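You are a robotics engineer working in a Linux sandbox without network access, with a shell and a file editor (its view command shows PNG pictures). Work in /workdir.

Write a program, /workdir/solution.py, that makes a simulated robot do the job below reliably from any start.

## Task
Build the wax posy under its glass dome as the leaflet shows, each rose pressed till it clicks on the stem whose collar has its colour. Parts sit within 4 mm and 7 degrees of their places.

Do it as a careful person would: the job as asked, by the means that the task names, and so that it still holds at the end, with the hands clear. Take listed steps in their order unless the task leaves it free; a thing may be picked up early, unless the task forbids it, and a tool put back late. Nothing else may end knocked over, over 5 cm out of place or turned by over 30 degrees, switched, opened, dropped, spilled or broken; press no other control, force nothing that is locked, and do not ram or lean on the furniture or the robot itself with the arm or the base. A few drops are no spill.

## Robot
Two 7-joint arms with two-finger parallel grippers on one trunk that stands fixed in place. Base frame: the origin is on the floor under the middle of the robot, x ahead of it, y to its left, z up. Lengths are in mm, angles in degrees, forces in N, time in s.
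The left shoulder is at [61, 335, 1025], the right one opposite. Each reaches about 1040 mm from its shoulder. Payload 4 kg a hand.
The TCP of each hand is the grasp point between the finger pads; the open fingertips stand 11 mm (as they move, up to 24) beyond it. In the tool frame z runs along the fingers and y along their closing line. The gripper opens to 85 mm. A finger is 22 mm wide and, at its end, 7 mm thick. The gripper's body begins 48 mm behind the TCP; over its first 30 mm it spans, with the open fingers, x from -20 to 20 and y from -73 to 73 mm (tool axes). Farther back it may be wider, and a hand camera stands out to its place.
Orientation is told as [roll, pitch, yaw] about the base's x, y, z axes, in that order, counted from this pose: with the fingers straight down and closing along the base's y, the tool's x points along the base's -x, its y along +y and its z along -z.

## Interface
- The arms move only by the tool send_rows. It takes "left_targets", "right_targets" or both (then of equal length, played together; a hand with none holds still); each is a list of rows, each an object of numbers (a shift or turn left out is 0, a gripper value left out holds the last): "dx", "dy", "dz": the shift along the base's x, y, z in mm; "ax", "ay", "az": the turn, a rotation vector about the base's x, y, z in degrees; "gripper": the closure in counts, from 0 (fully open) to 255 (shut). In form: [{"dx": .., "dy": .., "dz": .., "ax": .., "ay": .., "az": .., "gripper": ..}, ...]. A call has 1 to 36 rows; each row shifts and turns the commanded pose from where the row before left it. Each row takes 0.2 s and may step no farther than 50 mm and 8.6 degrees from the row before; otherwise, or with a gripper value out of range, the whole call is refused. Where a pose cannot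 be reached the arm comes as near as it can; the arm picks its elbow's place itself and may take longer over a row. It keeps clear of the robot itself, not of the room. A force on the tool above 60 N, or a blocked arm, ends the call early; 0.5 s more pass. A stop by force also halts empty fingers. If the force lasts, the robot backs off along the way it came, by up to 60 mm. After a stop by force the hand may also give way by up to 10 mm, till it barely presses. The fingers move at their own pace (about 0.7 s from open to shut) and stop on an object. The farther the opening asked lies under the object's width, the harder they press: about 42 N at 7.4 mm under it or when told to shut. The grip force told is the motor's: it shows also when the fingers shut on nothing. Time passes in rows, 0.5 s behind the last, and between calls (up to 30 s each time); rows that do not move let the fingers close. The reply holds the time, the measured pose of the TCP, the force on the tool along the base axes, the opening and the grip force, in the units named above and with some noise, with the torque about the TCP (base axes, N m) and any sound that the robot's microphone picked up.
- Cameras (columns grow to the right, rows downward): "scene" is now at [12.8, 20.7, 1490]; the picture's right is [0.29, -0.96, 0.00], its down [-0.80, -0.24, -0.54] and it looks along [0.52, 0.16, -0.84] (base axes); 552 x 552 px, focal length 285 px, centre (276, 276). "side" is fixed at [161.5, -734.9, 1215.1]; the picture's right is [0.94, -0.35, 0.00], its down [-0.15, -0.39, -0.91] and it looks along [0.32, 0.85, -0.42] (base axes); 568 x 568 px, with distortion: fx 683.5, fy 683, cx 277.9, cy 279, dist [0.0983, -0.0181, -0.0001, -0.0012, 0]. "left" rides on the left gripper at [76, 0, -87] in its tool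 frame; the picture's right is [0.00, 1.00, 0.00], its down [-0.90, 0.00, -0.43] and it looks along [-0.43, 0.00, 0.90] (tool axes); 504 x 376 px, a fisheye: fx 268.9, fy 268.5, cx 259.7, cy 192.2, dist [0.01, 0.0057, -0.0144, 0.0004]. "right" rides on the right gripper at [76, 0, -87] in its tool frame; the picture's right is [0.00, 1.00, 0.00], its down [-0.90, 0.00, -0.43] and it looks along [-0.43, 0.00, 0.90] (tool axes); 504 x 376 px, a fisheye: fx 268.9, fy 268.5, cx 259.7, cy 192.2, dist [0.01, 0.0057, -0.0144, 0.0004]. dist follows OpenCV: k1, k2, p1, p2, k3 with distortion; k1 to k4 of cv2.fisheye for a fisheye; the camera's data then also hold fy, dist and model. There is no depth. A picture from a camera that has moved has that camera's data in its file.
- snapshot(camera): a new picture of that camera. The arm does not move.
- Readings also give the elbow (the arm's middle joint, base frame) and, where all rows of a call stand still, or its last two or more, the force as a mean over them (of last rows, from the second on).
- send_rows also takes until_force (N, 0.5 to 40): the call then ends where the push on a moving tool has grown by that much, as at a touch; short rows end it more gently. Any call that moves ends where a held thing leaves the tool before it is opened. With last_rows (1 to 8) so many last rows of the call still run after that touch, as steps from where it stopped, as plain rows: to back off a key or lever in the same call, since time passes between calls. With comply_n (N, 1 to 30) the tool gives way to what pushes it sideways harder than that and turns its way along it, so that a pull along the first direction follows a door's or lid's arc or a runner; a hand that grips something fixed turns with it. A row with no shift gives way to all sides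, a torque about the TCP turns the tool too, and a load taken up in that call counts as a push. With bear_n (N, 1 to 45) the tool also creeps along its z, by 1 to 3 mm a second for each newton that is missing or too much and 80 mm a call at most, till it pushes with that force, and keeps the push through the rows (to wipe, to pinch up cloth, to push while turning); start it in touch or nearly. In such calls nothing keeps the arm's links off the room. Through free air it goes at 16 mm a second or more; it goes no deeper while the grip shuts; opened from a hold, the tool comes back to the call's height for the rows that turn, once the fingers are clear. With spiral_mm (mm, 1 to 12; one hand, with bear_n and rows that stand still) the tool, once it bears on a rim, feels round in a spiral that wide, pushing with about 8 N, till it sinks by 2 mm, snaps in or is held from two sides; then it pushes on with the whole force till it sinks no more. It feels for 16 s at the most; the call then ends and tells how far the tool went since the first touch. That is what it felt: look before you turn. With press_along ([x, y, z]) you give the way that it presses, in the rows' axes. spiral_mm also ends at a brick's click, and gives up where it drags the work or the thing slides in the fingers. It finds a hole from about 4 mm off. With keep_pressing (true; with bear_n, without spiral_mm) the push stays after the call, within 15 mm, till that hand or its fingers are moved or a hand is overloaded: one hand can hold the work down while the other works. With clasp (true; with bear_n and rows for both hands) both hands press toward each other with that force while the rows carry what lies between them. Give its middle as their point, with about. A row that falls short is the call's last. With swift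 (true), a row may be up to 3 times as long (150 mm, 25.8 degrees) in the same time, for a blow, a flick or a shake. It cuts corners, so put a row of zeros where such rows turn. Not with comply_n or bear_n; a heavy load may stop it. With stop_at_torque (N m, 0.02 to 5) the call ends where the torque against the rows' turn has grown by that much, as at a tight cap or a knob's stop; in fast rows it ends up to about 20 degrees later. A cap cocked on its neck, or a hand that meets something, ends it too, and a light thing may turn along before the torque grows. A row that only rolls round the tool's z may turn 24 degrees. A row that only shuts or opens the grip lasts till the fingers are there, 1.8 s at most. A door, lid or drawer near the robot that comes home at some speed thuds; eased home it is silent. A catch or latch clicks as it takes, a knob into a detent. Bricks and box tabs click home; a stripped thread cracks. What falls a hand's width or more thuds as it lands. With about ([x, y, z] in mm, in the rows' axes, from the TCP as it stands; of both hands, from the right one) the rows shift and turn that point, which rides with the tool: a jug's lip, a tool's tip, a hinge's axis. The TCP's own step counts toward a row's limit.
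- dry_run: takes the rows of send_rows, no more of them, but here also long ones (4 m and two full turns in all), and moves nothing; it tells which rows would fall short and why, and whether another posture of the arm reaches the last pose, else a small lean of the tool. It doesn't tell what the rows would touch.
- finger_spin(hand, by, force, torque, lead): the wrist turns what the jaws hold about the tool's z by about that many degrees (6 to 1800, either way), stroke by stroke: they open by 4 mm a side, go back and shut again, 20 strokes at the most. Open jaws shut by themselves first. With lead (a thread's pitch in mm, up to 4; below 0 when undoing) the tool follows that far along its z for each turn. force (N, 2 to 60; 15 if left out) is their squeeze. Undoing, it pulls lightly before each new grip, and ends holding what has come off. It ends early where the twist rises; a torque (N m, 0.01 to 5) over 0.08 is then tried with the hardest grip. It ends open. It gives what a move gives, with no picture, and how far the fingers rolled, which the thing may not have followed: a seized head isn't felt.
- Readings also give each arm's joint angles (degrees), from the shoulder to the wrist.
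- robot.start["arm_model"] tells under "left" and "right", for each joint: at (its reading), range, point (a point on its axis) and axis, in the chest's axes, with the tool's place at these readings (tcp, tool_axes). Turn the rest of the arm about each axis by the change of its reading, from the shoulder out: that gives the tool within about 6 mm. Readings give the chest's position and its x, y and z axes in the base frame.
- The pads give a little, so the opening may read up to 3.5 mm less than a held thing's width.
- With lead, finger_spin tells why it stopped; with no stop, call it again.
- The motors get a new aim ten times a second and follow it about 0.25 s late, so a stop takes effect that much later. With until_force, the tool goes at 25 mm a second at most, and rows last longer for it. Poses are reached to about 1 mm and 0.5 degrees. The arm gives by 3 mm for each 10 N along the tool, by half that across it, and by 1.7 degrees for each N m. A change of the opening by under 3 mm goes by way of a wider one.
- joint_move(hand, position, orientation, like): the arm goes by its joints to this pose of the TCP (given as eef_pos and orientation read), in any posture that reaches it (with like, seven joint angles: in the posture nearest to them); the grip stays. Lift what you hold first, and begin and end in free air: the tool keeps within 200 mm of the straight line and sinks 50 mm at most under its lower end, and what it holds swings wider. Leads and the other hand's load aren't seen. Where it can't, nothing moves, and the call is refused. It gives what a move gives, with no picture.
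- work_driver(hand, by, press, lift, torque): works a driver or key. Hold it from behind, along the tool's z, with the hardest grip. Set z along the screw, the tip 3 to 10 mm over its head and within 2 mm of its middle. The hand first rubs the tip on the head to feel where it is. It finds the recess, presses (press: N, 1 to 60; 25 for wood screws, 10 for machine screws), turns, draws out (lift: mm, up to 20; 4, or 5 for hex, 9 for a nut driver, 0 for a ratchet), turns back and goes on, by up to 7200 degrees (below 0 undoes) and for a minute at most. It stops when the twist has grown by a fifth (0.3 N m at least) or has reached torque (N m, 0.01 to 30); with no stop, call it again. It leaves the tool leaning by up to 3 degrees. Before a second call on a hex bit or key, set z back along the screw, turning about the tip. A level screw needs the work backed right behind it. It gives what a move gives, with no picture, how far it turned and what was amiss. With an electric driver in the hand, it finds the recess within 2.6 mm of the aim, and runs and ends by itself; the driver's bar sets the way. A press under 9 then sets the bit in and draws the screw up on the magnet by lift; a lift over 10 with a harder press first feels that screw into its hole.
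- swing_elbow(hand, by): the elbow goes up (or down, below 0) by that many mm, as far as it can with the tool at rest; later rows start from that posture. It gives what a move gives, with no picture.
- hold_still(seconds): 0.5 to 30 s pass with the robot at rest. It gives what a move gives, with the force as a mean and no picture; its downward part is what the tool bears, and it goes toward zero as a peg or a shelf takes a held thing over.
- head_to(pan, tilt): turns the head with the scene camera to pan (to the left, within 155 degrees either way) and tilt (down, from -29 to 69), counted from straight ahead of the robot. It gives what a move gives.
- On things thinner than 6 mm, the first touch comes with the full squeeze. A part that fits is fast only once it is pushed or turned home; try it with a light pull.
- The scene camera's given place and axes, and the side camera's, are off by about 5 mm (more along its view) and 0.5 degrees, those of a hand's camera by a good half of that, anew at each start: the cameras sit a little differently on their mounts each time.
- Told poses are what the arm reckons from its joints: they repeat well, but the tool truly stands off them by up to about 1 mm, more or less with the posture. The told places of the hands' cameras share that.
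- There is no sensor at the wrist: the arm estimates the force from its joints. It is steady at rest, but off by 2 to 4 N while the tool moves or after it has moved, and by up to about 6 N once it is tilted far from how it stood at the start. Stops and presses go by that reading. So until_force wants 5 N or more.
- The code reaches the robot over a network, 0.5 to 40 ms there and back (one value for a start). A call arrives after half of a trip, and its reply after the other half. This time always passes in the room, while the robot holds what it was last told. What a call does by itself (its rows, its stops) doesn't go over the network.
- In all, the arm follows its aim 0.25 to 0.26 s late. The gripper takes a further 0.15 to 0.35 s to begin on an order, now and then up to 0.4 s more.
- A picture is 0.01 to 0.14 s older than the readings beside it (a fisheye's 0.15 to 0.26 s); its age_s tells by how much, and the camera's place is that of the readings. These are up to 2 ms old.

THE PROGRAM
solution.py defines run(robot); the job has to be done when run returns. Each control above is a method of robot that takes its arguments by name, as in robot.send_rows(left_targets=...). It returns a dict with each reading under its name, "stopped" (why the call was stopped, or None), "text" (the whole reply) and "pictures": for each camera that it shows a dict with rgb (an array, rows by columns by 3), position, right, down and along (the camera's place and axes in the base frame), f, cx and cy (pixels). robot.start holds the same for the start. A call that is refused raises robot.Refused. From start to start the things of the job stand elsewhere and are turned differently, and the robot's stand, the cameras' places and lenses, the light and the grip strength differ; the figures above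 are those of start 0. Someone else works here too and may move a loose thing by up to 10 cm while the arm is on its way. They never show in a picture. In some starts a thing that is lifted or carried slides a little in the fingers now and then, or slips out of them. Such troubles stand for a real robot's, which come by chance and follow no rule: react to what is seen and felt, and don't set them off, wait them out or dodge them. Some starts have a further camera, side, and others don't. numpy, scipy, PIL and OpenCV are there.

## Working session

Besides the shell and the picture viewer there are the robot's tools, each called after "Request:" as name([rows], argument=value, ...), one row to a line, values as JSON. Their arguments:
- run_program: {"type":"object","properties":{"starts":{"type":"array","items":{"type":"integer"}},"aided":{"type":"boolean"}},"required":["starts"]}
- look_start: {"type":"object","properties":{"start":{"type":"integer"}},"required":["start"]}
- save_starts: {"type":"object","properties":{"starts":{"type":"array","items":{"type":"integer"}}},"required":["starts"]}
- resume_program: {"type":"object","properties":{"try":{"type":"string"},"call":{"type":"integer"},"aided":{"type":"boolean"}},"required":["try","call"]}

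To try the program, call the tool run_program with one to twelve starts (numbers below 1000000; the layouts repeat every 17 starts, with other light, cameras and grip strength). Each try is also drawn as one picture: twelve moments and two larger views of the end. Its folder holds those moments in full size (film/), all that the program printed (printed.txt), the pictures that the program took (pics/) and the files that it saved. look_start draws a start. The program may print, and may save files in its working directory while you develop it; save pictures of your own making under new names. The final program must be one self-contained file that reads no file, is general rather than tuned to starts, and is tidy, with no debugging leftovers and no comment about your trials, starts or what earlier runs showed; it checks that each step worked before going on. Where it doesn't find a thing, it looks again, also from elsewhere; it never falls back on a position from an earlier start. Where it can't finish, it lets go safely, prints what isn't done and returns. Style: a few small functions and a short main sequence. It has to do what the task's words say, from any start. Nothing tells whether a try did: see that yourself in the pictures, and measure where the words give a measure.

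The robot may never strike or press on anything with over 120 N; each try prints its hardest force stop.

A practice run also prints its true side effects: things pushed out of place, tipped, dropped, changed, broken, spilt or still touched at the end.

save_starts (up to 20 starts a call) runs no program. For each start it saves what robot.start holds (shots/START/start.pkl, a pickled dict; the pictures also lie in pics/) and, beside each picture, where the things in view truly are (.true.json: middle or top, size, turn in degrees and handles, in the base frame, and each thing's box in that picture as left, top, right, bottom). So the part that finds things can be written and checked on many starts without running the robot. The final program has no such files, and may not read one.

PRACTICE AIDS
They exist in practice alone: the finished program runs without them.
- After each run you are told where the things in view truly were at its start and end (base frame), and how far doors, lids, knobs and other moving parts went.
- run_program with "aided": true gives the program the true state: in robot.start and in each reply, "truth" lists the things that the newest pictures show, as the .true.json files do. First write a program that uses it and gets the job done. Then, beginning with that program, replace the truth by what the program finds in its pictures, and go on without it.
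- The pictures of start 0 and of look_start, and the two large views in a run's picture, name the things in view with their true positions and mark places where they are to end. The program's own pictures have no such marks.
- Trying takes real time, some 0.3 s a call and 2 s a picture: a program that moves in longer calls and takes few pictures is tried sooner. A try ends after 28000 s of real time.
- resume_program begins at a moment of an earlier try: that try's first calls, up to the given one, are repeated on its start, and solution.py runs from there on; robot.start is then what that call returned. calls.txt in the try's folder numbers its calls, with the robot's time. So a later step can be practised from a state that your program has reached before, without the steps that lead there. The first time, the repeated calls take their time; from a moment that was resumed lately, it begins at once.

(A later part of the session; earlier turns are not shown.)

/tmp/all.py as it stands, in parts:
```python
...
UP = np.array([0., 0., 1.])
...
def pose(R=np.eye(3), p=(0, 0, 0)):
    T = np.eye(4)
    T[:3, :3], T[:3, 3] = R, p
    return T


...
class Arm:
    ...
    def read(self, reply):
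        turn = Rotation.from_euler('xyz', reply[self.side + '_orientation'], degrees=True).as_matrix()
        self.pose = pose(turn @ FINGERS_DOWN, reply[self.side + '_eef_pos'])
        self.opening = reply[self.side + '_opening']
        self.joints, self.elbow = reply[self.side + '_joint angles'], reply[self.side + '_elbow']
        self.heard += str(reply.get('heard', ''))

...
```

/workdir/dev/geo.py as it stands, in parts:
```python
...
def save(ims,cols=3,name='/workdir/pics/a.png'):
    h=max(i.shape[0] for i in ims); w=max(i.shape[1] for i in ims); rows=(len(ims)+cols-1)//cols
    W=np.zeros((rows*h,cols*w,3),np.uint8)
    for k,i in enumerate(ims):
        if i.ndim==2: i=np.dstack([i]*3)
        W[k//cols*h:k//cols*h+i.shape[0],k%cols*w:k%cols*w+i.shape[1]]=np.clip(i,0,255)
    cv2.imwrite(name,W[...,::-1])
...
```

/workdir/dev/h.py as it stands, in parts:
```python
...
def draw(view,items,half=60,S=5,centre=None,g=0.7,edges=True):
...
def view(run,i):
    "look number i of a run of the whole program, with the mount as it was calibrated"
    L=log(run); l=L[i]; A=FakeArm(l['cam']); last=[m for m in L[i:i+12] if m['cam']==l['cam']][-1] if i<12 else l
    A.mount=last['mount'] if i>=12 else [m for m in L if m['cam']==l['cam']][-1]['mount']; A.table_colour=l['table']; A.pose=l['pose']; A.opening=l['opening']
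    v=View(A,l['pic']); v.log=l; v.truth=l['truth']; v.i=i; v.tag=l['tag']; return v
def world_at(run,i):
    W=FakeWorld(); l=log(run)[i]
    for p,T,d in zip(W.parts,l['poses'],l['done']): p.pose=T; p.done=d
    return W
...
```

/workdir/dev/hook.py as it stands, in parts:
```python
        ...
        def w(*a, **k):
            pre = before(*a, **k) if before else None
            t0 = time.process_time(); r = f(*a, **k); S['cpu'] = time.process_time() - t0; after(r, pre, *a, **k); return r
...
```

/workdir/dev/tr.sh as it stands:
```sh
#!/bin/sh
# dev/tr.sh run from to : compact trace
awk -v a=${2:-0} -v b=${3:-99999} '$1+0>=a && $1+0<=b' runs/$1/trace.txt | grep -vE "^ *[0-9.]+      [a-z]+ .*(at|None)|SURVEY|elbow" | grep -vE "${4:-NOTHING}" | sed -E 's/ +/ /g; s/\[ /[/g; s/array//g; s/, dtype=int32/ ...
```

```bash
cd /workdir && W=230 dev/tr.sh 017_start7 130 1100 "still True|refresh|slid False|look .* (take|look_from)" | head -120
```

```text
 131.4 feel left -0.1 of 9 xy [0. -0.1] F [-1.7, -0.2, 1.5]
 134.4 look 15 put [448. 99.9 843.1 -29.7 -5.8 -9.7] j [46 47 -13 75 24 59 81]
 148.2 INSPECT leaf score 0.95 at [289.8 94.4 743.5] tilt 73 yaw 116 ERR [0.8 -1.6 0.5] tt 73 yaw 116.0 cpu 1
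 162.7 INSPECT leaf score 0.94 at [589.9 -215.9 743.5] tilt 73 yaw 114 ERR [-1.1 -0.9 0.5] tt 73 yaw 114.0 cpu 1
 177.2 INSPECT leaf score 0.79 at [513.7 -75.3 757.4] tilt 109 yaw -171 ERR [-0.3 -0.3 2.4] tt 81 yaw 12.0 cpu 3
 177.2 PLAN 2 leaf right ROUGH cost 1.7 [282. 90.5 767.4 -150. 0. 0. ] open 36 lean 73 cpu 20.1
 215.6 take True opening 22.8 F [-1.3, -1.0, 0.9]
 232.3 feel left -1.2 of 11 xy [-0.6 0.2] F [-0.6, 0.9, 2.8]
 234.9 laid down [338.4 180.8 836.9 -236.3 0.1 -0.1]
 258.1 INSPECT leaf score 0.92 at [342.7 174.2 743.5] tilt 73 yaw 30 ERR [-0.3 1.2 0.5] tt 73 yaw 30.0 cpu 2
 267.5 PLAN 3 leaf right direct cost 8.1 [333.9 189.3 765.2 -239.6 -25. -14.7] open 36 lean 44 cpu 0.5
 285.2 take True opening 22.8 F [0.7, 0.1, 5.0]
 297.9 look 32 aim<put [462.4 79.2 901.6 -59.5 -37.5 -22.5] j [67 60 10 50 28 93 55]
 297.9 hold share 0.87 moved [1.9 -0.2 2.4] [0.4 0.5 1. ] at [470.7 65.6 875.5] tilt 1 yaw -150 ERR [0.7 -0.4 0.5] tt 1 yaw -151.0
 300.2 look 33 aim<put [461.3 79.4 858.3 -59.2 -38.7 -22.3] j [67 64 10 50 28 91 53]
 307.1 feel left 0.3 of 11 xy [0.6 0.1] F [0.0, 0.0, 2.4]
 310.0 look 34 put [461.1 80.2 854.8 -58.8 -38.2 -22.5] j [67 64 9 50 28 90 53]
 310.0 PLAN 4 leaf right ROUGH cost 1.4 [582. -219.5 767.4 -150. 0. 0. ] open 36 lean 73 cpu 10.9
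 334.8 take True opening 23.2 F [-1.3, -0.7, 0.1]
 352.4 feel left 0.3 of 11 xy [0.9 -0.3] F [-1.7, -0.1, 1.0]
 354.8 laid down [339.5 179.2 839.1 -203.2 0.5 0.1]
 376.4 INSPECT leaf score 0.93 at [346.6 176.6 743.5] tilt 73 yaw 60 ERR [-0.4 0.6 0.5] tt 73 yaw 60.0 cpu 1
 383.8 dry right hand would fall short: row 5, 6, 7, 8 (row 5: the arm would meet the other arm; short by 17.0 mm and 3.0 degrees; another posture of the arm reaches the last pose)
 383.8 dry right hand would fall short: row 5, 6, 7, 8 (row 5: the arm would meet the other arm; short by 16.0 mm and 3.0 degrees; another posture of the arm reaches the last pose)
 383.8 PLAN 5 leaf right direct cost 4.2 [329.5 186.4 764.1 -210. -18.5 -32. ] open 36 lean 36 cpu 0.4
 403.5 take True opening 22.8 F [-1.4, -0.7, 6.8]
 412.1 look 42 aim<put [427.2 99.5 903.8 -179.8 -0.1 35.4] j [37 65 -1 31 -20 110 -41]
 412.1 hold share 0.79 moved [1.8 -0.2 1.3] [-0.2 0.2 1.1] at [413.1 99.9 876.5] tilt 1 yaw 89 ERR [1.1 -0.1 0.5] tt 1 yaw 89.0
 414.5 look 43 aim<put [426.3 98.8 859. -179.2 -0.1 35.7] j [37 67 -2 35 -20 104 -38]
 418.6 feel left 11.1 of 11 xy [1.1 0.5] F [-1.2, 0.5, 1.5]
 421.5 look 44 aim<put [426.1 98.6 904.6 -179. 0.3 35.9] j [37 65 -2 32 -20 109 -40]
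 421.5 hold share 0.80 moved [-0.3 -0.1 -0.2] [-0.2 5.2 0.3] at [412.6 99.3 877.5] tilt 5 yaw 90 ERR [2.6 -0.7 0.5] tt 1 yaw 90.0
 423.8 look 45 aim<put [427.1 98.6 902.9 -178.6 -0.1 40.7] j [35 71 -8 22 -19 117 -43]
 423.8 hold share 0.84 moved [0. 0.2 0.4] [0.2 -5.2 0.2] at [410.2 99. 877.1] tilt 5 yaw 90 ERR [1.2 -0. 1.1] tt 5 yaw 90.0
 425.9 look 46 aim<put [426.1 99.4 903.8 -178.5 0.2 36.1] j [36 66 -7 31 -17 109 -41]
 425.9 hold share 0.77 moved [0.5 -0.1 -1. ] [0.1 3.1 -0.3] at [412.9 100.1 877.1] tilt 3 yaw 90 ERR [2.9 0.1 1.1] tt 1 yaw 90.0
 428.2 look 47 aim<put [425.3 99.2 858.3 -178.6 -0.2 38.4] j [35 70 -7 31 -17 108 -39]
 431.6 feel left 20.0 of 11 xy [0.4 4.5] F [-0.2, 2.0, -0.1]
 434.5 look 48 aim<put [426.1 99.2 903.7 -178.9 0.2 39.2] j [35 69 -7 26 -18 114 -42]
 434.5 hold share 0.85 moved [0.2 0.1 0.4] [0.5 -4.5 0.3] at [410.5 99.8 877.6] tilt 5 yaw 89 ERR [1.5 -0.2 0.6] tt 4 yaw 90.0
 436.8 look 49 aim<put [424.6 98.9 904.7 -178.5 -0.5 34.2] j [36 64 -6 34 -16 107 -41]
 436.8 hold share 0.78 moved [0. 0.1 0.5] [0.2 0.6 0. ] at [411.3 99.1 876.9] tilt 1 yaw 90 ERR [1.3 0.1 0.9] tt 1 yaw 91.0
 439.1 look 50 aim<put [425.4 99.2 859.7 -177.9 -0.5 34.9] j [36 67 -6 36 -15 103 -38]
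 444.1 feel left 9.0 of 11 xy [-0. 0.3] F [-0.6, -0.1, 1.5]
 447.4 look 51 aim<put [424.9 98.8 905.3 -178.6 -0.5 35.1] j [36 65 -6 32 -16 109 -41]
 447.4 hold share 0.80 moved [-0.1 -0.2 -0.2] [0.3 0.2 0.1] at [411.1 99.3 877.9] tilt 0 yaw 89 ERR [1.1 0.3 0.9] tt 1 yaw 91.0
 449.7 look 52 aim<put [426.4 100.1 859.8 -177.6 -1.1 35.1] j [36 68 -6 34 -15 105 -38]
 453.7 feel left 12.2 of 11 xy [0.2 0.6] F [-0.1, 2.4, 3.4]
 457.4 look 53 aim<put [425.6 99.6 906.3 -178.1 -0.8 35.1] j [36 65 -6 31 -16 109 -41]
 457.4 hold share 0.81 moved [-0.2 0.3 0.1] [0.1 -0. 0.1] at [411.6 99.6 878.9] tilt 0 yaw 90 ERR [1.6 -0.4 0.9] tt 1 yaw 91.0
 459.9 look 54 aim<put [425.4 99.1 859.4 -178.2 -1.4 35.2] j [37 68 -6 34 -15 105 -39]
 463.8 feel left 12.0 of 11 xy [-0.2 0.6] F [-0.3, 1.3, 3.7]
 467.1 look 55 aim<put [425.9 99.4 904.2 -178.1 -1. 35.4] j [36 66 -7 30 -16 110 -41]
 467.1 hold share 0.77 moved [0. -0.1 0.1] [0.2 -0.1 0.1] at [411.7 99.4 876.8] tilt 0 yaw 90 ERR [1.7 -0.6 0.8] tt 1 yaw 91.0
 469.4 look 56 aim<put [426. 99.7 859.7 -178. -1.1 34.8] j [36 68 -6 35 -15 104 -39]
 473.4 feel left 10.6 of 11 xy [0.2 0.5] F [0.3, 1.0, 0.7]
 476.4 look 57 aim<put [425.6 99.9 905.6 -178. -1.2 34.9] j [37 66 -6 30 -16 110 -41]
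 476.4 hold share 0.78 moved [-0.3 0.2 -0.3] [0. -0. 0.1] at [411.6 99.6 878.4] tilt 0 yaw 90 ERR [1.6 -0.4 0.4] tt 1 yaw 91.0
 479.6 look 58 aim<put [426. 99.5 858.3 -177.5 -1.5 35. ] j [37 68 -6 34 -15 105 -38]
 483.7 feel left 12.3 of 11 xy [0.4 -0.1] F [1.2, -0.8, 4.1]
 486.7 look 59 aim<put [425.7 99.9 904.3 -177.5 -1.4 34.9] j [37 66 -7 30 -15 110 -41]
 486.7 hold share 0.78 moved [0.2 -0.4 0.2] [0.2 -0.1 0.2] at [411.7 99.9 876.9] tilt 0 yaw 90 ERR [1.7 -0.1 0.9] tt 1 yaw 92.0
 489.0 look 60 aim<put [425.9 100. 859.8 -177.5 -1.4 34.9] j [37 68 -6 34 -15 105 -39]
 493.0 feel left 11.9 of 11 xy [0.7 0.4] F [0.2, 1.1, 3.4]
 494.0 MISHAP the leaf does not go in put (([422.7, 99.3, 847.7, -177.5, -1.4, 34.8]), ([37, 68, -6, 36, -15, 102, -38]))
 494.0 dry right hand would fall short: row 4, 5 (row 4: the arm would meet the other arm; short by 19.0 mm and 0.0 degrees; another posture of the arm reaches the last pose)
 510.1 feel left 0.7 of 11 xy [0. 0.1] F [0.2, 0.9, 1.5]
 512.5 laid down [325.3 180.1 836.3 -178.2 -1.4 -37.9]
 607.5 INSPECT leaf score 0.78 at [497.1 -77.1 754.2] tilt 77 yaw 21 ERR [0.1 -1.1 -0.8] tt 80 yaw 20.0 cpu 5
 607.5 PLAN 6 leaf right direct cost 2.3 [326.8 178.6 763.5 -181.1 -0.9 -45. ] open 36 lean 28 cpu 0.1
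 629.8 take True opening 22.8 F [-0.7, -0.6, 7.0]
 637.4 look 76 aim<put [424.6 100.7 904.1 -180.2 0.2 28.1] j [33 60 -20 42 -2 98 -47]
 637.4 hold share 0.81 moved [1.4 -1. 1. ] [1.1 -1.7 -1.1] at [411.9 101.3 876. ] tilt 2 yaw 90 ERR [0.9 0.3 1. ] tt 1 yaw 92.0
 639.8 look 77 aim<put [423.7 99. 861.3 -180.9 -0.7 26.4] j [33 61 -20 47 0 91 -47]
 646.8 feel left 1.3 of 11 xy [0.5 0.2] F [-1.5, -0.1, 2.7]
 649.9 look 78 put [423.7 100. 856.2 -180.9 -0.7 26.5] j [33 62 -20 47 0 91 -47]
 649.9 PLAN 7 leaf right ROUGH cost 10.7 [491.7 -70.2 774.6 -225. 21.2 21.2] open 36 lean 106 cpu 6.0
 668.1 take True opening 4.0 F [-0.8, -0.6, 4.9]
 682.9 feel left 6.4 of 11 xy [-0.9 -0.8] F [-1.8, 2.2, 2.6]
 685.8 laid down [345.2 296.6 844.8 -282.4 46.7 17.9]
 708.3 INSPECT leaf score 0.92 at [349.1 292.9 743.9] tilt 73 yaw 15 ERR [-0.9 0.9 0.9] tt 73 yaw 15.0 cpu 3
 708.3 PLAN 8 leaf left direct cost 4.4 [343.3 313.6 763.5 105.5 -43.4 -12. ] open 36 lean 28 cpu 0.1
 725.3 take True opening 22.8 F [5.6, -0.2, 2.5]
 733.4 look 86 aim<put [463. 122. 903.4 60.2 24.5 -14.2] j [40 33 -7 96 35 64 53]
 733.4 hold share 0.90 moved [-0.9 -0.7 3.2] [0.1 -3. 1. ] at [470.8 135.5 874.5] tilt 3 yaw -31 ERR [0.8 1.5 0.5] tt 3 yaw -32.0
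 735.3 look 87 aim<put [461.5 122.4 908.1 62.6 22. -11.9] j [37 32 -8 96 31 63 54]
 735.3 hold share 0.88 moved [-0.7 0.3 0.6] [-0. 2.1 0.3] at [468.1 135.3 878. ] tilt 2 yaw -29 ERR [1.1 2.3 -0. ] tt 1 yaw -30.0
 737.6 look 88 aim<put [460.8 120.5 862.5 62.4 23.6 -13.3] j [40 36 -6 99 35 58 48]
 746.1 feel left -0.0 of 11 xy [0.5 -0.5] F [-2.1, 1.7, 0.6]
 749.1 look 89 put [461.4 120.7 857.6 63. 23.8 -13. ] j [40 37 -6 98 35 58 47]
 749.1 PLAN 9 yellow stem left direct cost 1.0 [454.3 -31. 798. 225. -14.1 14.1] open 23 lean 20 cpu 0.3
 764.7 take True opening 9.6 F [1.9, -1.7, 1.1]
 770.6 look 92 aim<put [442.4 78.4 902.9 195.9 -5.9 19.5] j [28 38 8 82 -18 76 -30]
 770.6 hold share 0.68 moved [-0.2 0.6 -0. ] [0.3 -1.1 -0.3] at [435.9 76. 877.3] tilt 1 ERR [0.9 0. 0.3] tt 1 yaw -116.0
 772.9 look 93 aim<put [441.2 76.6 854. 194.9 -5.3 18.4] j [29 41 7 86 -18 68 -29]
 780.4 feel left 0.7 of 13 xy [0.2 0.2] F [2.3, -0.3, 2.5]
 781.4 look 94 insert<put [440.9 76.9 811.4 195.4 -5.3 18.3] j [29 45 6 88 -19 63 -27]
 784.4 look 95 put [440.3 77.5 850.9 195.4 -5.3 18.3] j [29 41 7 86 -18 67 -29]
 784.4 PLAN 10 red stem left direct cost 1.1 [456.5 -113.9 811. 195. -5.2 19.3] open 23 lean 20 cpu 0.3
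 796.6 take True opening 9.6 F [1.1, -0.6, 1.4]
 801.0 reply {'stopped': 'stopped in row 10 (left hand): the held thing left the tool; the commanded pose is now the measured one', 'heard': 'thud', 'stopped in row 10 (left hand)': 'the held thing left the tool; the commanded pos
 801.0 MISHAP the left arm was stopped: stopped in row 10 (left hand): the held thing left the tool; the commanded pose is now the measured one send<go<travel (([442.9, 105.2, 946.1, 195.6, -5.6, 19.4]), ([26, 34, 8, 80, -16, 82, 
 889.1 INSPECT red stem score 0.55 at [518.4 60.1 744.9] tilt 87 ERR [0.4 -0.9 0.9] tt 87 yaw 100.0 cpu 2
 889.1 MISHAP there is no way to take the red stem choose (([480. , -16.5, 850.6, 0.2, -0.1, -0.1]), ([13, 47, -42, 85, 35, 60, 116]))
 982.6 INSPECT red stem score 0.55 at [518.4 60.1 744.9] tilt 87 ERR [0.4 -0.9 0.9] tt 87 yaw 100.0 cpu 2
 982.6 MISHAP there is no way to take the red stem choose (([479.9, -16.1, 850.7, 0.3, 0.1, 0.1]), ([12, 48, -44, 85, 36, 61, 115]))
1077.9 INSPECT red stem score 0.56 at [518.4 60. 744.9] tilt 87 ERR [0.4 -1. 0.9] tt 87 yaw 100.0 cpu 1
1077.9 MISHAP there is no way to take the red stem choose (([479.3, -16. , 850.3, 0.1, 0. , -0.5]), ([26, 41, -17, 86, 14, 54, 131]))
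```

```bash
cd /workdir && W=200 dev/tr.sh 017_start8 130 1600 "still True|refresh|slid False|look | hold " | head -90
```

```text
 134.5 feel left -0.4 of 9 xy [-0.4 -0.8] F [0.0, 0.8, 2.0]
 154.2 INSPECT leaf score 0.80 at [619.5 -96.3 752.1] tilt 63 yaw -161 ERR [1.5 -1.3 0.1] tt 88 yaw 35.0 cpu 5
 165.0 PLAN 2 leaf left direct cost 10.2 [421.9 -56.4 768.2 182.2 1.1 -29. ] open 36 lean 44 cpu 0.2
 180.4 take True opening 23.2 F [1.1, -0.6, 0.9]
 198.9 feel left 12.3 of 11 xy [0.4 -0. ] F [-1.8, 3.2, 3.2]
 209.1 feel left 8.1 of 11 xy [-0. -0.8] F [0.3, 0.5, 1.3]
 219.4 feel left 8.4 of 11 xy [0.2 0.2] F [-0.3, 1.3, 1.7]
 229.4 feel left 11.8 of 11 xy [-0.2 0. ] F [-1.8, 2.1, 0.5]
 239.4 feel left 8.2 of 11 xy [-0.2 0.5] F [-2.8, 3.6, 0.8]
 252.1 feel left 0.3 of 11 xy [-0.1 -0.5] F [-1.7, 1.2, 4.8]
 255.0 PLAN 3 leaf left ROUGH cost 3.8 [449.9 -253.9 768.3 150. -7.5 -13. ] open 36 lean 58 cpu 13.0
 282.0 take True opening 22.7 F [-0.5, -0.1, -1.0]
 301.0 feel left 0.2 of 11 xy [0.6 0.1] F [-0.1, 1.1, 0.0]
 303.7 laid down [402.7 156.1 838.9 247.5 13.3 -5.7]
 323.1 INSPECT leaf score 0.87 at [402.4 155.6 743.9] tilt 73 yaw 151 ERR [-2.6 -0.4 0.9] tt 73 yaw 150.0 cpu 2
 323.1 PLAN 4 leaf left direct cost 2.7 [391.8 136.8 763.4 240.5 39.2 -22.1] open 36 lean 28 cpu 0.1
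 342.0 take True opening 22.7 F [-1.9, 2.2, 4.2]
 359.6 feel left 0.6 of 11 xy [0.8 -0.4] F [-0.6, 2.2, -0.3]
 362.6 PLAN 5 leaf left ROUGH cost 12.6 [619.9 -95.3 764.6 0. 0. -15. ] open 61 lean 68 cpu 7.8
 387.2 take True opening 48.4 F [-2.9, 0.8, 1.4]
 411.4 feel left -1.0 of 11 xy [0.4 -0.6] F [-1.6, 2.7, 3.3]
 413.8 laid down [402.4 142.7 836.2 190.7 -9.4 5.9]
 431.4 INSPECT leaf score 0.93 at [393. 138.9 746.9] tilt 116 yaw -142 ERR [-2. -0.1 -1.1] tt 115 yaw -142.0 cpu 2
 447.1 PLAN 6 leaf right ROUGH cost 24.2 [395.9 133.7 763.7 -45. -31.8 -31.8] open 27 lean 71 cpu 8.3
 466.5 take True opening 15.1 F [0.0, 0.7, 4.9]
 486.2 feel left -0.9 of 11 xy [-0.4 0.3] F [-0.3, -0.2, 2.3]
 488.8 laid down [388.1 187.2 838.6 -201.8 18.7 39.4]
 511.0 INSPECT leaf score 0.93 at [394.4 185.6 747.2] tilt 115 yaw 68 ERR [-0.6 -0.4 -0.8] tt 115 yaw 67.0 cpu 4
 527.0 dry right hand would fall short: row 10, 11, 12, 13, 14, 15 (row 10: the arm would meet the other arm; short by 2.0 mm and 17.0 degrees; no clear posture reaches the last pose from here; it doe
 527.0 PLAN 7 leaf right ROUGH cost 21.1 [370.2 193.8 763.7 -15. -11.6 -43.5] open 27 lean 159 cpu 7.7
 545.5 take True opening 14.3 F [1.1, -0.9, 1.9]
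 545.5 dry right hand would fall short: row 4, 5, 6, 7, 8, 9 (row 4: the arm would meet the other arm; short by 3.0 mm and 18.0 degrees; no clear posture reaches the last pose from here; it does with 
 567.8 feel left -2.5 of 11 xy [-0.5 0.8] F [-0.4, -0.4, 1.9]
 570.2 laid down [396. 164.1 860.8 -33.3 35.1 48.4]
 593.1 INSPECT leaf score 0.90 at [398.3 171.5 743.9] tilt 73 yaw 63 ERR [-2.7 0.5 0.9] tt 73 yaw 63.0 cpu 5
 605.0 PLAN 8 leaf right direct cost 3.1 [379. 181.2 763.4 -206.8 -20.3 -40.2] open 36 lean 28 cpu 0.2
 623.6 take True opening 22.7 F [1.6, 1.7, 2.7]
 643.7 feel left 0.3 of 11 xy [0. 0.3] F [-1.0, 1.1, 4.8]
 646.6 PLAN 9 yellow stem right direct cost 0.2 [509.8 -80.4 798. -60. -17.3 -10. ] open 23 lean 20 cpu 0.3
 658.5 take True opening 9.5 F [-0.1, 1.0, 1.6]
 673.8 feel left 0.6 of 13 xy [-0.1 0.5] F [-0.9, 2.1, 3.9]
 677.8 PLAN 10 red stem right direct cost 0.2 [514.6 -159.8 811. -75. -19.3 -5.2] open 23 lean 20 cpu 0.2
 691.4 take True opening 9.5 F [-0.3, 0.5, 2.0]
 713.2 feel left 1.0 of 13 xy [0.4 1. ] F [-0.7, -0.5, 3.1]
 717.3 PLAN 11 pink stem right direct cost 0.2 [518. -131.3 824. -240. 17.3 10. ] open 23 lean 20 cpu 0.3
 729.9 take True opening 9.5 F [0.8, -1.1, 0.8]
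 747.0 feel left 0.1 of 13 xy [-0.3 -0.2] F [0.1, -0.6, 4.5]
 751.2 PLAN 12 white stem right direct cost 0.2 [519.6 -212. 853. -255. 19.3 5.2] open 23 lean 20 cpu 0.3
 764.4 take True opening 9.5 F [1.1, -0.8, 1.9]
 785.4 feel left 1.3 of 26 xy [0.2 -0.4] F [1.4, 0.1, 2.5]
 789.4 PLAN 13 yellow rose right direct cost 0.3 [413.5 -254.6 777.7 -210. 10. 17.3] open 51 lean 20 cpu 0.3
 803.0 take True opening 38.9 F [0.1, 0.1, 1.4]
 819.6 feel left 3.5 of 8 xy [1.8 2.2] F [0.6, 2.9, 7.3]
 837.5 feel left 0.6 of 8 xy [1.7 0.2] F [4.8, -1.0, 5.9]
 845.8 feel left -5.8 of 8 xy [-0.1 -2.4] F [2.6, -5.7, 4.6]
 853.0 feel left -4.7 of 8 xy [0.5 -1.7] F [2.9, -6.2, 5.5]
 857.9 MISHAP the yellow stem is not where it was aim<put (([484.7, 28. , 858.3, -253.7, 52.8, 12.9]), ([10, 49, -4, 96, -64, 58, -38]))
 871.3 feel left 5.2 of 8 xy [0.7 0.4] F [-0.2, 1.0, 3.4]
 873.7 laid down [399.2 153. 854.9 -238.1 -4.1 -3.4]
 966.0 INSPECT yellow rose score 0.84 at [405.9 150.4 755.9] tilt 84 ERR [-0.1 0.4 -1.1] tt 81 yaw 67.0 cpu 1
 971.9 PLAN 14 yellow rose right direct cost 5.7 [389.8 161.9 769.9 -214.5 -32.7 -45.9] open 51 lean 28 cpu 0.2
 992.5 take True opening 38.9 F [0.2, -0.3, 2.4]
1012.5 feel left -6.5 of 8 xy [-0.3 2.5] F [0.0, 2.3, 6.1]
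1017.0 MISHAP the yellow rose is no longer held send<grip<insert (([488.2, 22.6, 830.2, -270.3, 27. , 0.7]), ([27, 40, 2, 98, -45, 38, -80]))
1109.3 INSPECT yellow rose score 0.73 at [478.4 50.5 801.2] tilt 5 ERR [-0.6 -1.5 3.2] tt 19 yaw 56.0 cpu 0
1114.7 PLAN 15 yellow rose left direct cost 2.1 [476. 45.9 821.4 44.2 18.2 -12.2] open 51 lean 20 cpu 0.3
1129.4 take True opening 36.1 F [0.9, -0.2, 6.5]
1145.2 MISHAP the yellow rose is no longer held send<feel_down<insert (([488.8, 26.9, 823.4, 29.9, 9.3, -17.4]), ([30, 43, -24, 95, 49, 50, 66]))
1351.8 MISHAP the yellow rose is not found install_one (([489.9, -275. , 1000.8, -14.4, -5.2, -19.8]), ([-9, 9, -27, 109, 21, 45, 136]))
1566.1 MISHAP the yellow rose is not found install_one (([489.6, -274.9, 1000.3, -14.8, -5.2, -19.4]), ([-15, 10, -34, 109, 23, 46, 133]))
```

```bash
cd /workdir && W=200 dev/tr.sh 017_start7 410 450 "look | hold " | head; cat > /tmp/a.py <<'E'
exec(open('/workdir/dev/w.py').read())
run='017_start7'; ims=[]
for i in (43,50,52):
    v=view(run,i); W=world_at(run,i+1); l=v.log
    ims.append(draw(v,[(W.parts[1].seated_shape,W.parts[1].pose),(W.parts[l['part']].shape,v.hand@l['hold'])],half=70,S=3,centre=(v.hand@l['hold'])[:3,3]-15*UP,edges=False))
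L=log(run); k=[i for i,l in enumerate(L) if 'inspect' in l['tag']][-3:]
row=[]
for i in k:
    v=view(run,i); row.append(draw(v,[],half=70,S=3,centre=np.array([518,60,744.])))
save(np.vstack([np.hstack(ims),np.hstack(row)]))
E
python3 /tmp/a.py
```

```text
 412.1 refresh holder share 0.90 presence 0.82 moved [0.5 0.7 -1.2] at [450.5 99.7 773.2] tilt 0 yaw 0 ERR [0.5 0.7 -0.8] tt 0 yaw 30.0
 414.5 refresh holder share 0.90 presence 0.80 moved [-0.5 -0.4 0.4] at [450. 99.3 773.6] tilt 0 yaw -0 ERR [0. 0.3 -0.4] tt 0 yaw 30.0
 418.6 feel left 11.1 of 11 xy [1.1 0.5] F [-1.2, 0.5, 1.5]
 421.5 refresh holder share 0.86 presence 0.80 moved [-0.5 0. -0.5] at [449.5 99.3 773.1] tilt 0 yaw 0 ERR [-0.5 -0.7 -0.9] tt 0 yaw 30.0
 423.8 refresh holder share 0.87 presence 0.75 moved [-0.1 0.1 0.1] at [449.4 99.4 773.1] tilt 0 yaw -0 ERR [-0.6 -0.6 -0.9] tt 0 yaw 30.0
 425.9 refresh holder share 0.88 presence 0.80 moved [-0.1 0.1 -0.2] at [449.3 99.5 772.9] tilt 0 yaw -0 ERR [-0.7 -0.5 -1.1] tt 0 yaw 30.0
 428.2 refresh holder share 0.90 presence 0.78 moved [0.4 -0.2 0.7] at [449.7 99.3 773.6] tilt 0 yaw -0 ERR [-0.3 -0.7 -0.4] tt 0 yaw 30.0
 431.6 feel left 20.0 of 11 xy [0.4 4.5] F [-0.2, 2.0, -0.1]
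 434.5 refresh holder share 0.87 presence 0.75 moved [-0.1 0.3 -0.2] at [449.6 99.6 773.4] tilt 0 yaw -0 ERR [-0.4 -0.4 -0.6] tt 0 yaw 30.0
 436.8 refresh holder share 0.87 presence 0.84 moved [0.1 -0.2 -0.2] at [449.7 99.4 773.2] tilt 0 yaw 0 ERR [-0.3 -0.6 -0.8] tt 0 yaw 30.0
```

View /workdir/pics/a.png

```text
read_image /workdir/pics/a.png failed: ret.returncode=1, ret.stderr=b'convert: the picture is 9x352800 pixels; each side may be at most 4096\n'
```

```bash
cd /workdir && grep -n "def save" -A8 dev/geo.py; sed -i 's/^save(np.vstack.*/save(ims+row,3)/' /tmp/a.py; python3 /tmp/a.py
```

```text
89:def save(ims,cols=3,name='/workdir/pics/a.png'):
90-    h=max(i.shape[0] for i in ims); w=max(i.shape[1] for i in ims); rows=(len(ims)+cols-1)//cols
91-    W=np.zeros((rows*h,cols*w,3),np.uint8)
92-    for k,i in enumerate(ims):
93-        if i.ndim==2: i=np.dstack([i]*3)
94-        W[k//cols*h:k//cols*h+i.shape[0],k%cols*w:k%cols*w+i.shape[1]]=np.clip(i,0,255)
95-    cv2.imwrite(name,W[...,::-1])
96-def gam(i,g=0.6): return (255*(i/255.)**g).astype(np.uint8)
97-def scatter(sets,xr,yr,size=900,step=0.5):
```

View /workdir/pics/a.png

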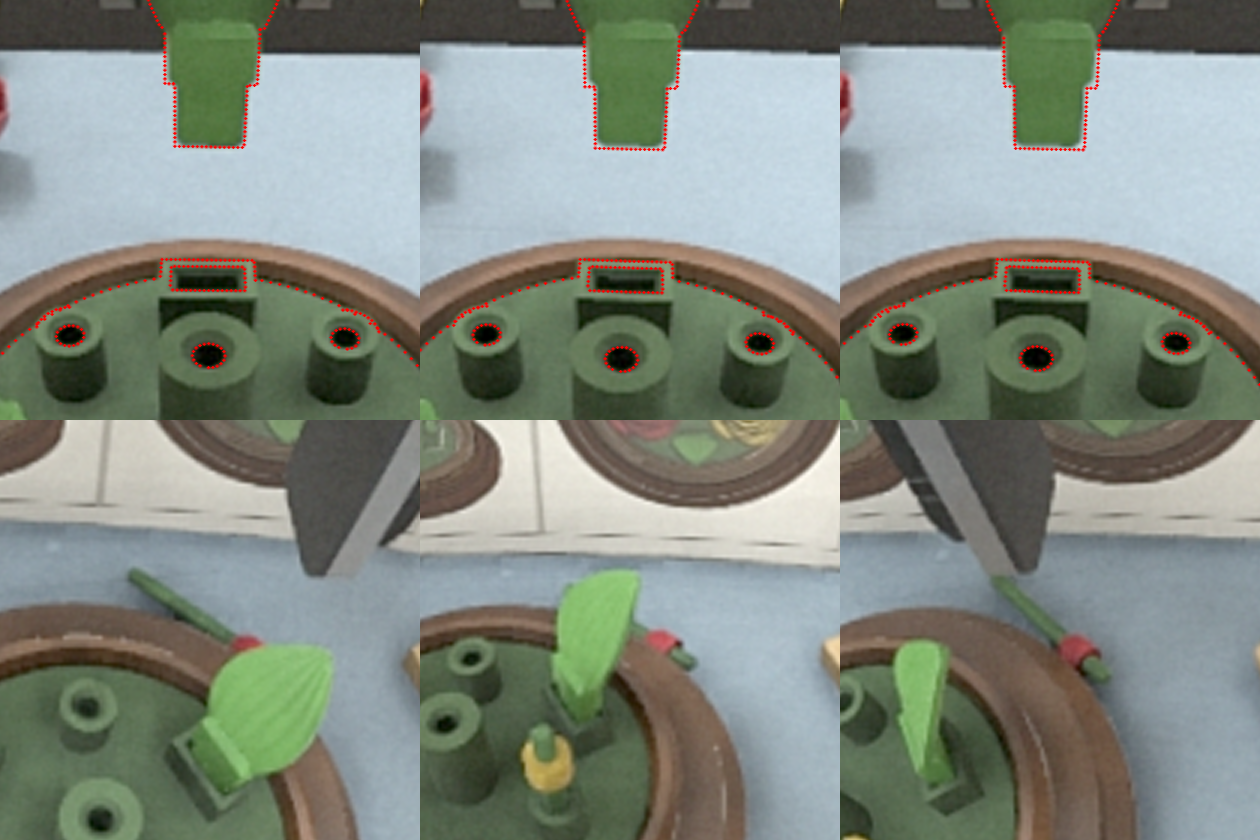

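```bash
cd /workdir && grep -nE " 19[0-9]\.[0-9]| 20[0-9]\.[0-9]" runs/017_start8/calls.txt | head -20 | cut -c1-260; W=200 dev/tr.sh 017_start8 180 255 "NOTHING" | grep -E "hold|feel|refresh" | cut -c1-170
```

```text
153:153 190.4 s send_rows
154:154 190.4 s snapshot
155:155 191.7 s send_rows
156:156 192.6 s send_rows
157:157 192.6 s snapshot
158:158 194.0 s send_rows
159:159 195.0 s send_rows
160:160 195.0 s snapshot
161:161 196.0 s send_rows
162:162 196.7 s send_rows
163:163 197.5 s send_rows
164:164 198.2 s send_rows
165:165 198.9 s send_rows
166:166 199.8 s send_rows
167:167 201.1 s send_rows
168:168 202.0 s send_rows
169:169 202.1 s snapshot
170:170 203.4 s send_rows
171:171 204.4 s send_rows
172:172 204.4 s snapshot
 190.4 refresh holder share 0.93 presence 0.75 moved [0.8 0.1 -0.2] at [499.6 48.9 773.8] tilt 0 yaw 0 ERR [-0.4 -0.1 -0.2] tt 0 yaw -90.0
 190.4 hold share 0.90 moved [-1.2 0.7 1. ] [0.1 4.5 -3.2] at [517.9 82.9 877.4] tilt 5 yaw -28 ERR [-0.1 -0.1 0.4] tt 1 yaw -24.0
 192.6 refresh holder share 0.95 presence 0.72 moved [-0.1 -0.3 0.3] at [499.6 48.7 774.1] tilt 0 yaw 0 ERR [-0.4 -0.3 0.1] tt 0 yaw -90.0
 192.6 hold share 0.85 moved [-0. -0.2 -0.3] [-0.2 0.5 -0.3] at [518.4 81.9 877.8] tilt 0 yaw -29 ERR [-0.6 -0.1 0.8] tt 4 yaw -26.0
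 195.0 refresh holder share 0.79 presence 0.76 moved [0.5 0.3 -0.1] at [500. 49. 774.] tilt 0 yaw 0 ERR [0. -0. 0.] tt 0 yaw -90.0
 198.9 feel left 12.3 of 11 xy [0.4 -0. ] F [-1.8, 3.2, 3.2]
 202.0 refresh holder share 0.97 presence 0.72 moved [-0. -0.4 -0. ] at [500. 48.6 774. ] tilt 0 yaw 0 ERR [0. -0.4 -0. ] tt 0 yaw -90.0
 202.0 hold share 0.81 moved [0.1 -0.3 0.5] [-0.3 -1.8 -0.2] at [519.3 82.3 877.4] tilt 2 yaw -29 ERR [0.3 -0.7 0.4] tt 5 yaw -26.0
 204.4 refresh holder share 0.80 presence 0.76 moved [-0.1 0.7 0.2] at [499.9 49.3 774.2] tilt 0 yaw 0 ERR [-0.1 0.3 0.2] tt 0 yaw -90.0
 209.1 feel left 8.1 of 11 xy [-0. -0.8] F [0.3, 0.5, 1.3]
 212.4 refresh holder share 0.96 presence 0.72 moved [-0. -0.7 -0.2] at [499.8 48.6 774. ] tilt 0 yaw 1 ERR [-0.2 -0.4 -0. ] tt 0 yaw -90.0
 212.4 hold share 0.85 moved [0.1 0.2 -0.1] [-0.1 1.4 -0. ] at [518.2 82.4 877.8] tilt 1 yaw -29 ERR [0.2 -0.6 0.8] tt 3 yaw -26.0
 214.7 refresh holder share 0.78 presence 0.76 moved [0.2 0.7 -0. ] at [500. 49.3 773.9] tilt 0 yaw 0 ERR [0. 0.3 -0.1] tt 0 yaw -90.0
 219.4 feel left 8.4 of 11 xy [0.2 0.2] F [-0.3, 1.3, 1.7]
 222.7 refresh holder share 0.95 presence 0.72 moved [-0.1 -0.4 0.2] at [499.9 48.9 774.1] tilt 0 yaw 1 ERR [-0.1 -0.1 0.1] tt 0 yaw -90.0
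 222.7 hold share 0.85 moved [-0.5 0.1 0.3] [-0.2 -1.4 -0.1] at [519.4 82.8 877.9] tilt 2 yaw -29 ERR [0.4 -0.2 0.9] tt 4 yaw -26.0
 225.1 refresh holder share 0.80 presence 0.76 moved [0.1 0.3 -0.1] at [500. 49.2 774. ] tilt 0 yaw 1 ERR [0. 0.2 -0. ] tt 0 yaw -90.0
 229.4 feel left 11.8 of 11 xy [-0.2 0. ] F [-1.8, 2.1, 0.5]
 232.3 refresh holder share 0.94 presence 0.72 moved [-0.1 -0.3 -0.1] at [499.9 49. 773.9] tilt 0 yaw 1 ERR [-0.1 -0. -0.1] tt 0 yaw -90.0
 232.3 hold share 0.83 moved [0.3 0.2 0.2] [0.4 -0.9 0.3] at [518.9 82.7 876.9] tilt 1 yaw -30 ERR [-0.1 0.7 -0.1] tt 2 yaw -26.0
 234.7 refresh holder share 0.84 presence 0.76 moved [-0. 0.2 0.2] at [499.9 49.2 774.1] tilt 0 yaw 1 ERR [-0.1 0.2 0.1] tt 0 yaw -90.0
 239.4 feel left 8.2 of 11 xy [-0.2 0.5] F [-2.8, 3.6, 0.8]
 242.6 refresh holder share 0.92 presence 0.75 moved [0.7 -0.6 -0.2] at [500.6 48.6 773.9] tilt 0 yaw 0 ERR [-0.4 -0.4 -0.1] tt 0 yaw -90.0
 242.6 hold share 0.85 moved [-0.1 -0.2 -0.2] [-0.3 -0.2 -0.2] at [518.2 82.1 878.6] tilt 1 yaw -29 ERR [0.2 0.1 0.6] tt 2 yaw -26.0
 244.9 refresh holder share 0.88 presence 0.76 moved [-0. 0.4 0.1] at [500.6 49. 774. ] tilt 0 yaw 0 ERR [-0.4 0. -0. ] tt 0 yaw -90.0
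 252.1 feel left 0.3 of 11 xy [-0.1 -0.5] F [-1.7, 1.2, 4.8]
 255.0 refresh leaf share 0.66 presence 1.00 moved [-0.8 0.9 -0.5] at [518.4 84.4 787.2] tilt 4 yaw -30 ERR [1.4 0.4 -0.8] tt 1 yaw -26.0
```

```bash
cd /workdir && W=175 dev/tr.sh 017_start8 789 860 "NOTHING" | cut -c1-175;  W=175 dev/tr.sh 017_start8 990 1018 "NOTHING" | cut -c1-175
```

```text
 789.4 look 88 put [500.4 45.1 906.5 -253.2 18.7 5.8] j [39 40 16 79 -34 62 -84]
 789.4 refresh holder share 0.60 presence 0.85 moved [-0.2 0.4 -0.6] at [498.3 52.2 772.2] tilt 0 yaw 1 ERR [-0.7 1.2 -1.8] tt 0 yaw -89.0
 789.4 refresh white stem share 0.75 presence 0.78 moved [0.1 0. 0.1] at [498.5 52.3 810.8] tilt 0 ERR [-0.5 1.3 -1.2] tt 0 yaw -85.0
 789.4 PLAN 13 yellow rose right direct cost 0.3 [413.5 -254.6 777.7 -210. 10. 17.3] open 51 lean 20 cpu 0.3
 796.9 look 89 take [413.6 -254.5 846.8 -209.9 10.2 17.5] j [9 34 10 104 -18 61 -18]
 796.9 still True score 0.94/0.87 moved [-1.3 -0.1 -0. ] at [408.4 -252.5 757.3] tilt 0 ERR [-0.6 -0.5 0.3] tt 0 yaw 108.0
 799.8 look 90 take [412.4 -254. 813.4 -210. 9.7 17.5] j [9 38 10 105 -19 55 -17]
 799.8 still True score 0.92/0.87 moved [0.4 0.1 -0. ] at [408.9 -252.4 757.3] tilt 0 ERR [-0.1 -0.4 0.3] tt 0 yaw 108.0
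 803.0 take True opening 38.9 F [0.1, 0.1, 1.4]
 809.9 look 91 aim<put [486.8 20.1 894.2 -255.2 19. 4.8] j [38 37 15 86 -34 57 -82]
 809.9 refresh holder share 0.67 presence 0.81 moved [0.1 1.8 -1.9] at [498.4 54. 770.2] tilt 0 yaw 1 ERR [-0.6 3. -3.8] tt 0 yaw -89.0
 809.9 refresh yellow stem share 0.58 presence 0.82 moved [0. -0.2 -0.2] at [484.1 28.2 781. ] tilt 1 ERR [-0.9 3.2 -4. ] tt 0 yaw -102.0
 809.9 hold share 0.83 moved [-0.4 0.1 0.6] [0.1 1.1 -0.1] at [485.4 24.6 873.9] tilt 1 ERR [-0.6 0.6 -0.1] tt 0 yaw 62.0
 812.0 look 92 aim<put [485.7 22.9 866.8 -254.6 20.3 5.2] j [36 39 13 88 -37 53 -78]
 812.0 refresh holder share 0.50 presence 0.87 moved [0.4 2.3 -2.2] at [498.7 56.3 767.8] tilt 0 yaw 1 ERR [-0.3 5.3 -6.2] tt 0 yaw -89.0
 812.0 refresh yellow stem share 0.64 presence 0.82 moved [-0.1 -0.1 -0.1] at [483.9 30.3 779. ] tilt 2 ERR [-1.1 5.3 -6. ] tt 0 yaw -102.0
 819.6 feel left 3.5 of 8 xy [1.8 2.2] F [0.6, 2.9, 7.3]
 822.3 look 93 aim<put [485.7 25.9 889.6 -254.6 20.3 5.8] j [37 38 15 86 -36 57 -80]
 822.3 refresh holder share 0.31 presence 0.89 moved [4.3 2. -3.2] at [502.8 58.4 764.2] tilt 1 yaw 3 ERR [3.8 9.4 -9.8] tt 0 yaw -89.0
 822.3 refresh yellow stem share 0.11 presence 0.35 moved [0. 0. 0.] at [489.3 31.9 775.9] tilt 2 ERR [3.3 8.9 -9.1] tt 3 yaw -97.0
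 822.3 hold share 0.74 moved [1.2 0.9 -0.3] [-1.7 16.7 1.5] at [483.8 27.1 869.6] tilt 17 ERR [-1.2 2.1 -2.4] tt 29 yaw 58.0
 825.0 look 94 aim<put [491. 24.3 884.7 -253.8 36.8 8. ] j [22 40 4 93 -52 55 -58]
 825.0 refresh holder share 0.19 presence 0.84 moved [0. 0. 0.] at [502.8 58.4 764.2] tilt 1 yaw 3 ERR [3.8 9.4 -9.8] tt 0 yaw -89.0
 825.0 refresh yellow stem share 0.40 presence 0.89 moved [-0.9 -0.1 0.4] at [485.4 31.7 776. ] tilt 10 ERR [-0.6 8.7 -9. ] tt 3 yaw -97.0
 825.0 hold share 0.76 moved [-0.4 -0.5 0.5] [0.2 17.9 -0.2] at [489.4 29.5 866.2] tilt 18 ERR [-0.6 0.5 -0.8] tt 13 yaw 61.0
 827.8 look 95 aim<put [485.1 20.3 881. -253.5 54.2 13.4] j [9 47 -4 96 -64 61 -39]
 827.8 refresh holder share 0.21 presence 0.83 moved [0. 0. 0.] at [502.8 58.4 764.2] tilt 1 yaw 3 ERR [3.8 9.4 -9.8] tt 0 yaw -89.0
 827.8 refresh yellow stem share 0.34 presence 0.97 moved [-0.5 0.3 1.5] at [485.6 33.6 777. ] tilt 11 ERR [-0.4 10.6 -8. ] tt 3 yaw -97.0
 827.8 hold share 0.70 moved [0.2 -0.2 -0.5] [0. -1.1 0. ] at [482.1 30.4 865.3] tilt 1 ERR [-0.9 0.4 -0.7] tt 6 yaw 63.0
 829.9 look 96 aim<put [485. 24.9 857.9 -253.3 53.2 13. ] j [9 49 -4 96 -65 59 -37]
 829.9 refresh holder share 0.18 presence 0.75 moved [0. 0. 0.] at [502.8 58.4 764.2] tilt 1 yaw 3 ERR [3.8 8.4 -12.8] tt 4 yaw -89.0
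 829.9 refresh yellow stem share 0.30 presence 0.10 moved [-0.1 -0.1 -0.1] at [485.9 33.1 775.4] tilt 11 ERR [1.9 7.1 -12.6] tt 5 yaw -97.0
 837.5 feel left 0.6 of 8 xy [1.7 0.2] F [4.8, -1.0, 5.9]
 845.8 feel left -5.8 of 8 xy [-0.1 -2.4] F [2.6, -5.7, 4.6]
 853.0 feel left -4.7 of 8 xy [0.5 -1.7] F [2.9, -6.2, 5.5]
 855.8 look 97 aim<put [485.8 23.8 881.1 -253.3 53.2 13.2] j [9 47 -4 95 -63 60 -40]
 855.8 refresh holder share 0.21 presence 0.82 moved [0. 0. 0.] at [502.8 58.4 764.2] tilt 1 yaw 3 ERR [2.8 7.4 -9.8] tt 0 yaw -87.0
 855.8 refresh yellow stem share 0.44 presence 0.96 moved [-0.4 0.5 1.7] at [485.8 35.3 777.1] tilt 12 ERR [-1.2 10.3 -7.9] tt 0 yaw -96.0
 855.8 hold share 0.42 moved [0. 0. 0.] [0. 0. 0.] at [482.9 33.6 865.2] tilt 0 ERR [-1.1 -11.4 5.2] tt 31 yaw 71.0
 857.9 look 98 aim<put [484.7 28. 858.3 -253.7 52.8 12.9] j [10 49 -4 96 -64 58 -38]
 857.9 refresh holder share 0.19 presence 0.78 moved [0. 0. 0.] at [502.8 58.4 764.2] tilt 1 yaw 3 ERR [1.8 6.4 -12.8] tt 4 yaw -88.0
 857.9 refresh yellow stem share 0.22 presence 0.17 moved [0. 0. 0.] at [486.3 34.8 775.4] tilt 12 ERR [-1.7 7.8 -14.6] tt 5 yaw -96.0
 857.9 MISHAP the yellow stem is not where it was aim<put (([484.7, 28. , 858.3, -253.7, 52.8, 12.9]), ([10, 49, -4, 96, -64, 58, -38]))
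 992.5 take True opening 38.9 F [0.2, -0.3, 2.4]
1001.4 look 114 aim<put [482.9 26.7 886.2 -269.5 28.2 -0. ] j [29 34 4 97 -42 43 -84]
1001.4 refresh holder share 0.18 presence 0.84 moved [0. 0. 0.] at [502.8 58.4 764.2] tilt 1 yaw 3 ERR [2.8 7.4 -9.8] tt 0 yaw -88.0
1001.4 refresh yellow stem share 0.55 presence 0.83 moved [0.4 -0.4 -0.6] at [488.2 33.1 775.1] tilt 7 ERR [1.2 8.1 -9.9] tt 0 yaw -96.0
1001.4 hold share 0.80 moved [1.9 -0.4 0.3] [0.7 -1.2 -0.6] at [483.3 36.9 864.2] tilt 2 ERR [0.3 -0.1 0.2] tt 4 yaw 49.0
1003.5 look 115 aim<put [485.2 24.4 862.5 -270.5 26.7 0.6] j [29 37 4 97 -42 41 -85]
1003.5 refresh holder share 0.22 presence 0.83 moved [0. 0. 0.] at [502.8 58.4 764.2] tilt 1 yaw 3 ERR [2.8 7.4 -9.8] tt 0 yaw -88.0
1003.5 refresh yellow stem share 0.62 presence 0.87 moved [0. 0. 0.1] at [487.9 33.6 775.8] tilt 6 ERR [0.9 8.6 -9.2] tt 0 yaw -96.0
1012.5 feel left -6.5 of 8 xy [-0.3 2.5] F [0.0, 2.3, 6.1]
1017.0 MISHAP the yellow rose is no longer held send<grip<insert (([488.2, 22.6, 830.2, -270.3, 27. , 0.7]), ([27, 40, 2, 98, -45, 38, -80]))
```

```bash
cd /workdir && cat > /tmp/a.py <<'E'
exec(open('/workdir/dev/w.py').read())
run='017_start8'; ims=[]
for i in (88,91,92):
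    v=view(run,i); W=world_at(run,i+1); l=v.log
    ims.append(draw(v,[(W.parts[1].seated_shape,W.parts[1].pose)],half=105,S=2,centre=np.array([499,51,775.])))
    T=pose(W.parts[1].pose[:3,:3],[499,51,758]); ims.append(draw(v,[(W.parts[1].seated_shape,T)],half=105,S=2,centre=np.array([499,51,775.])))
save(ims[::2]+ims[1::2],3)
E
python3 /tmp/a.py
```

```text
(no output)
```

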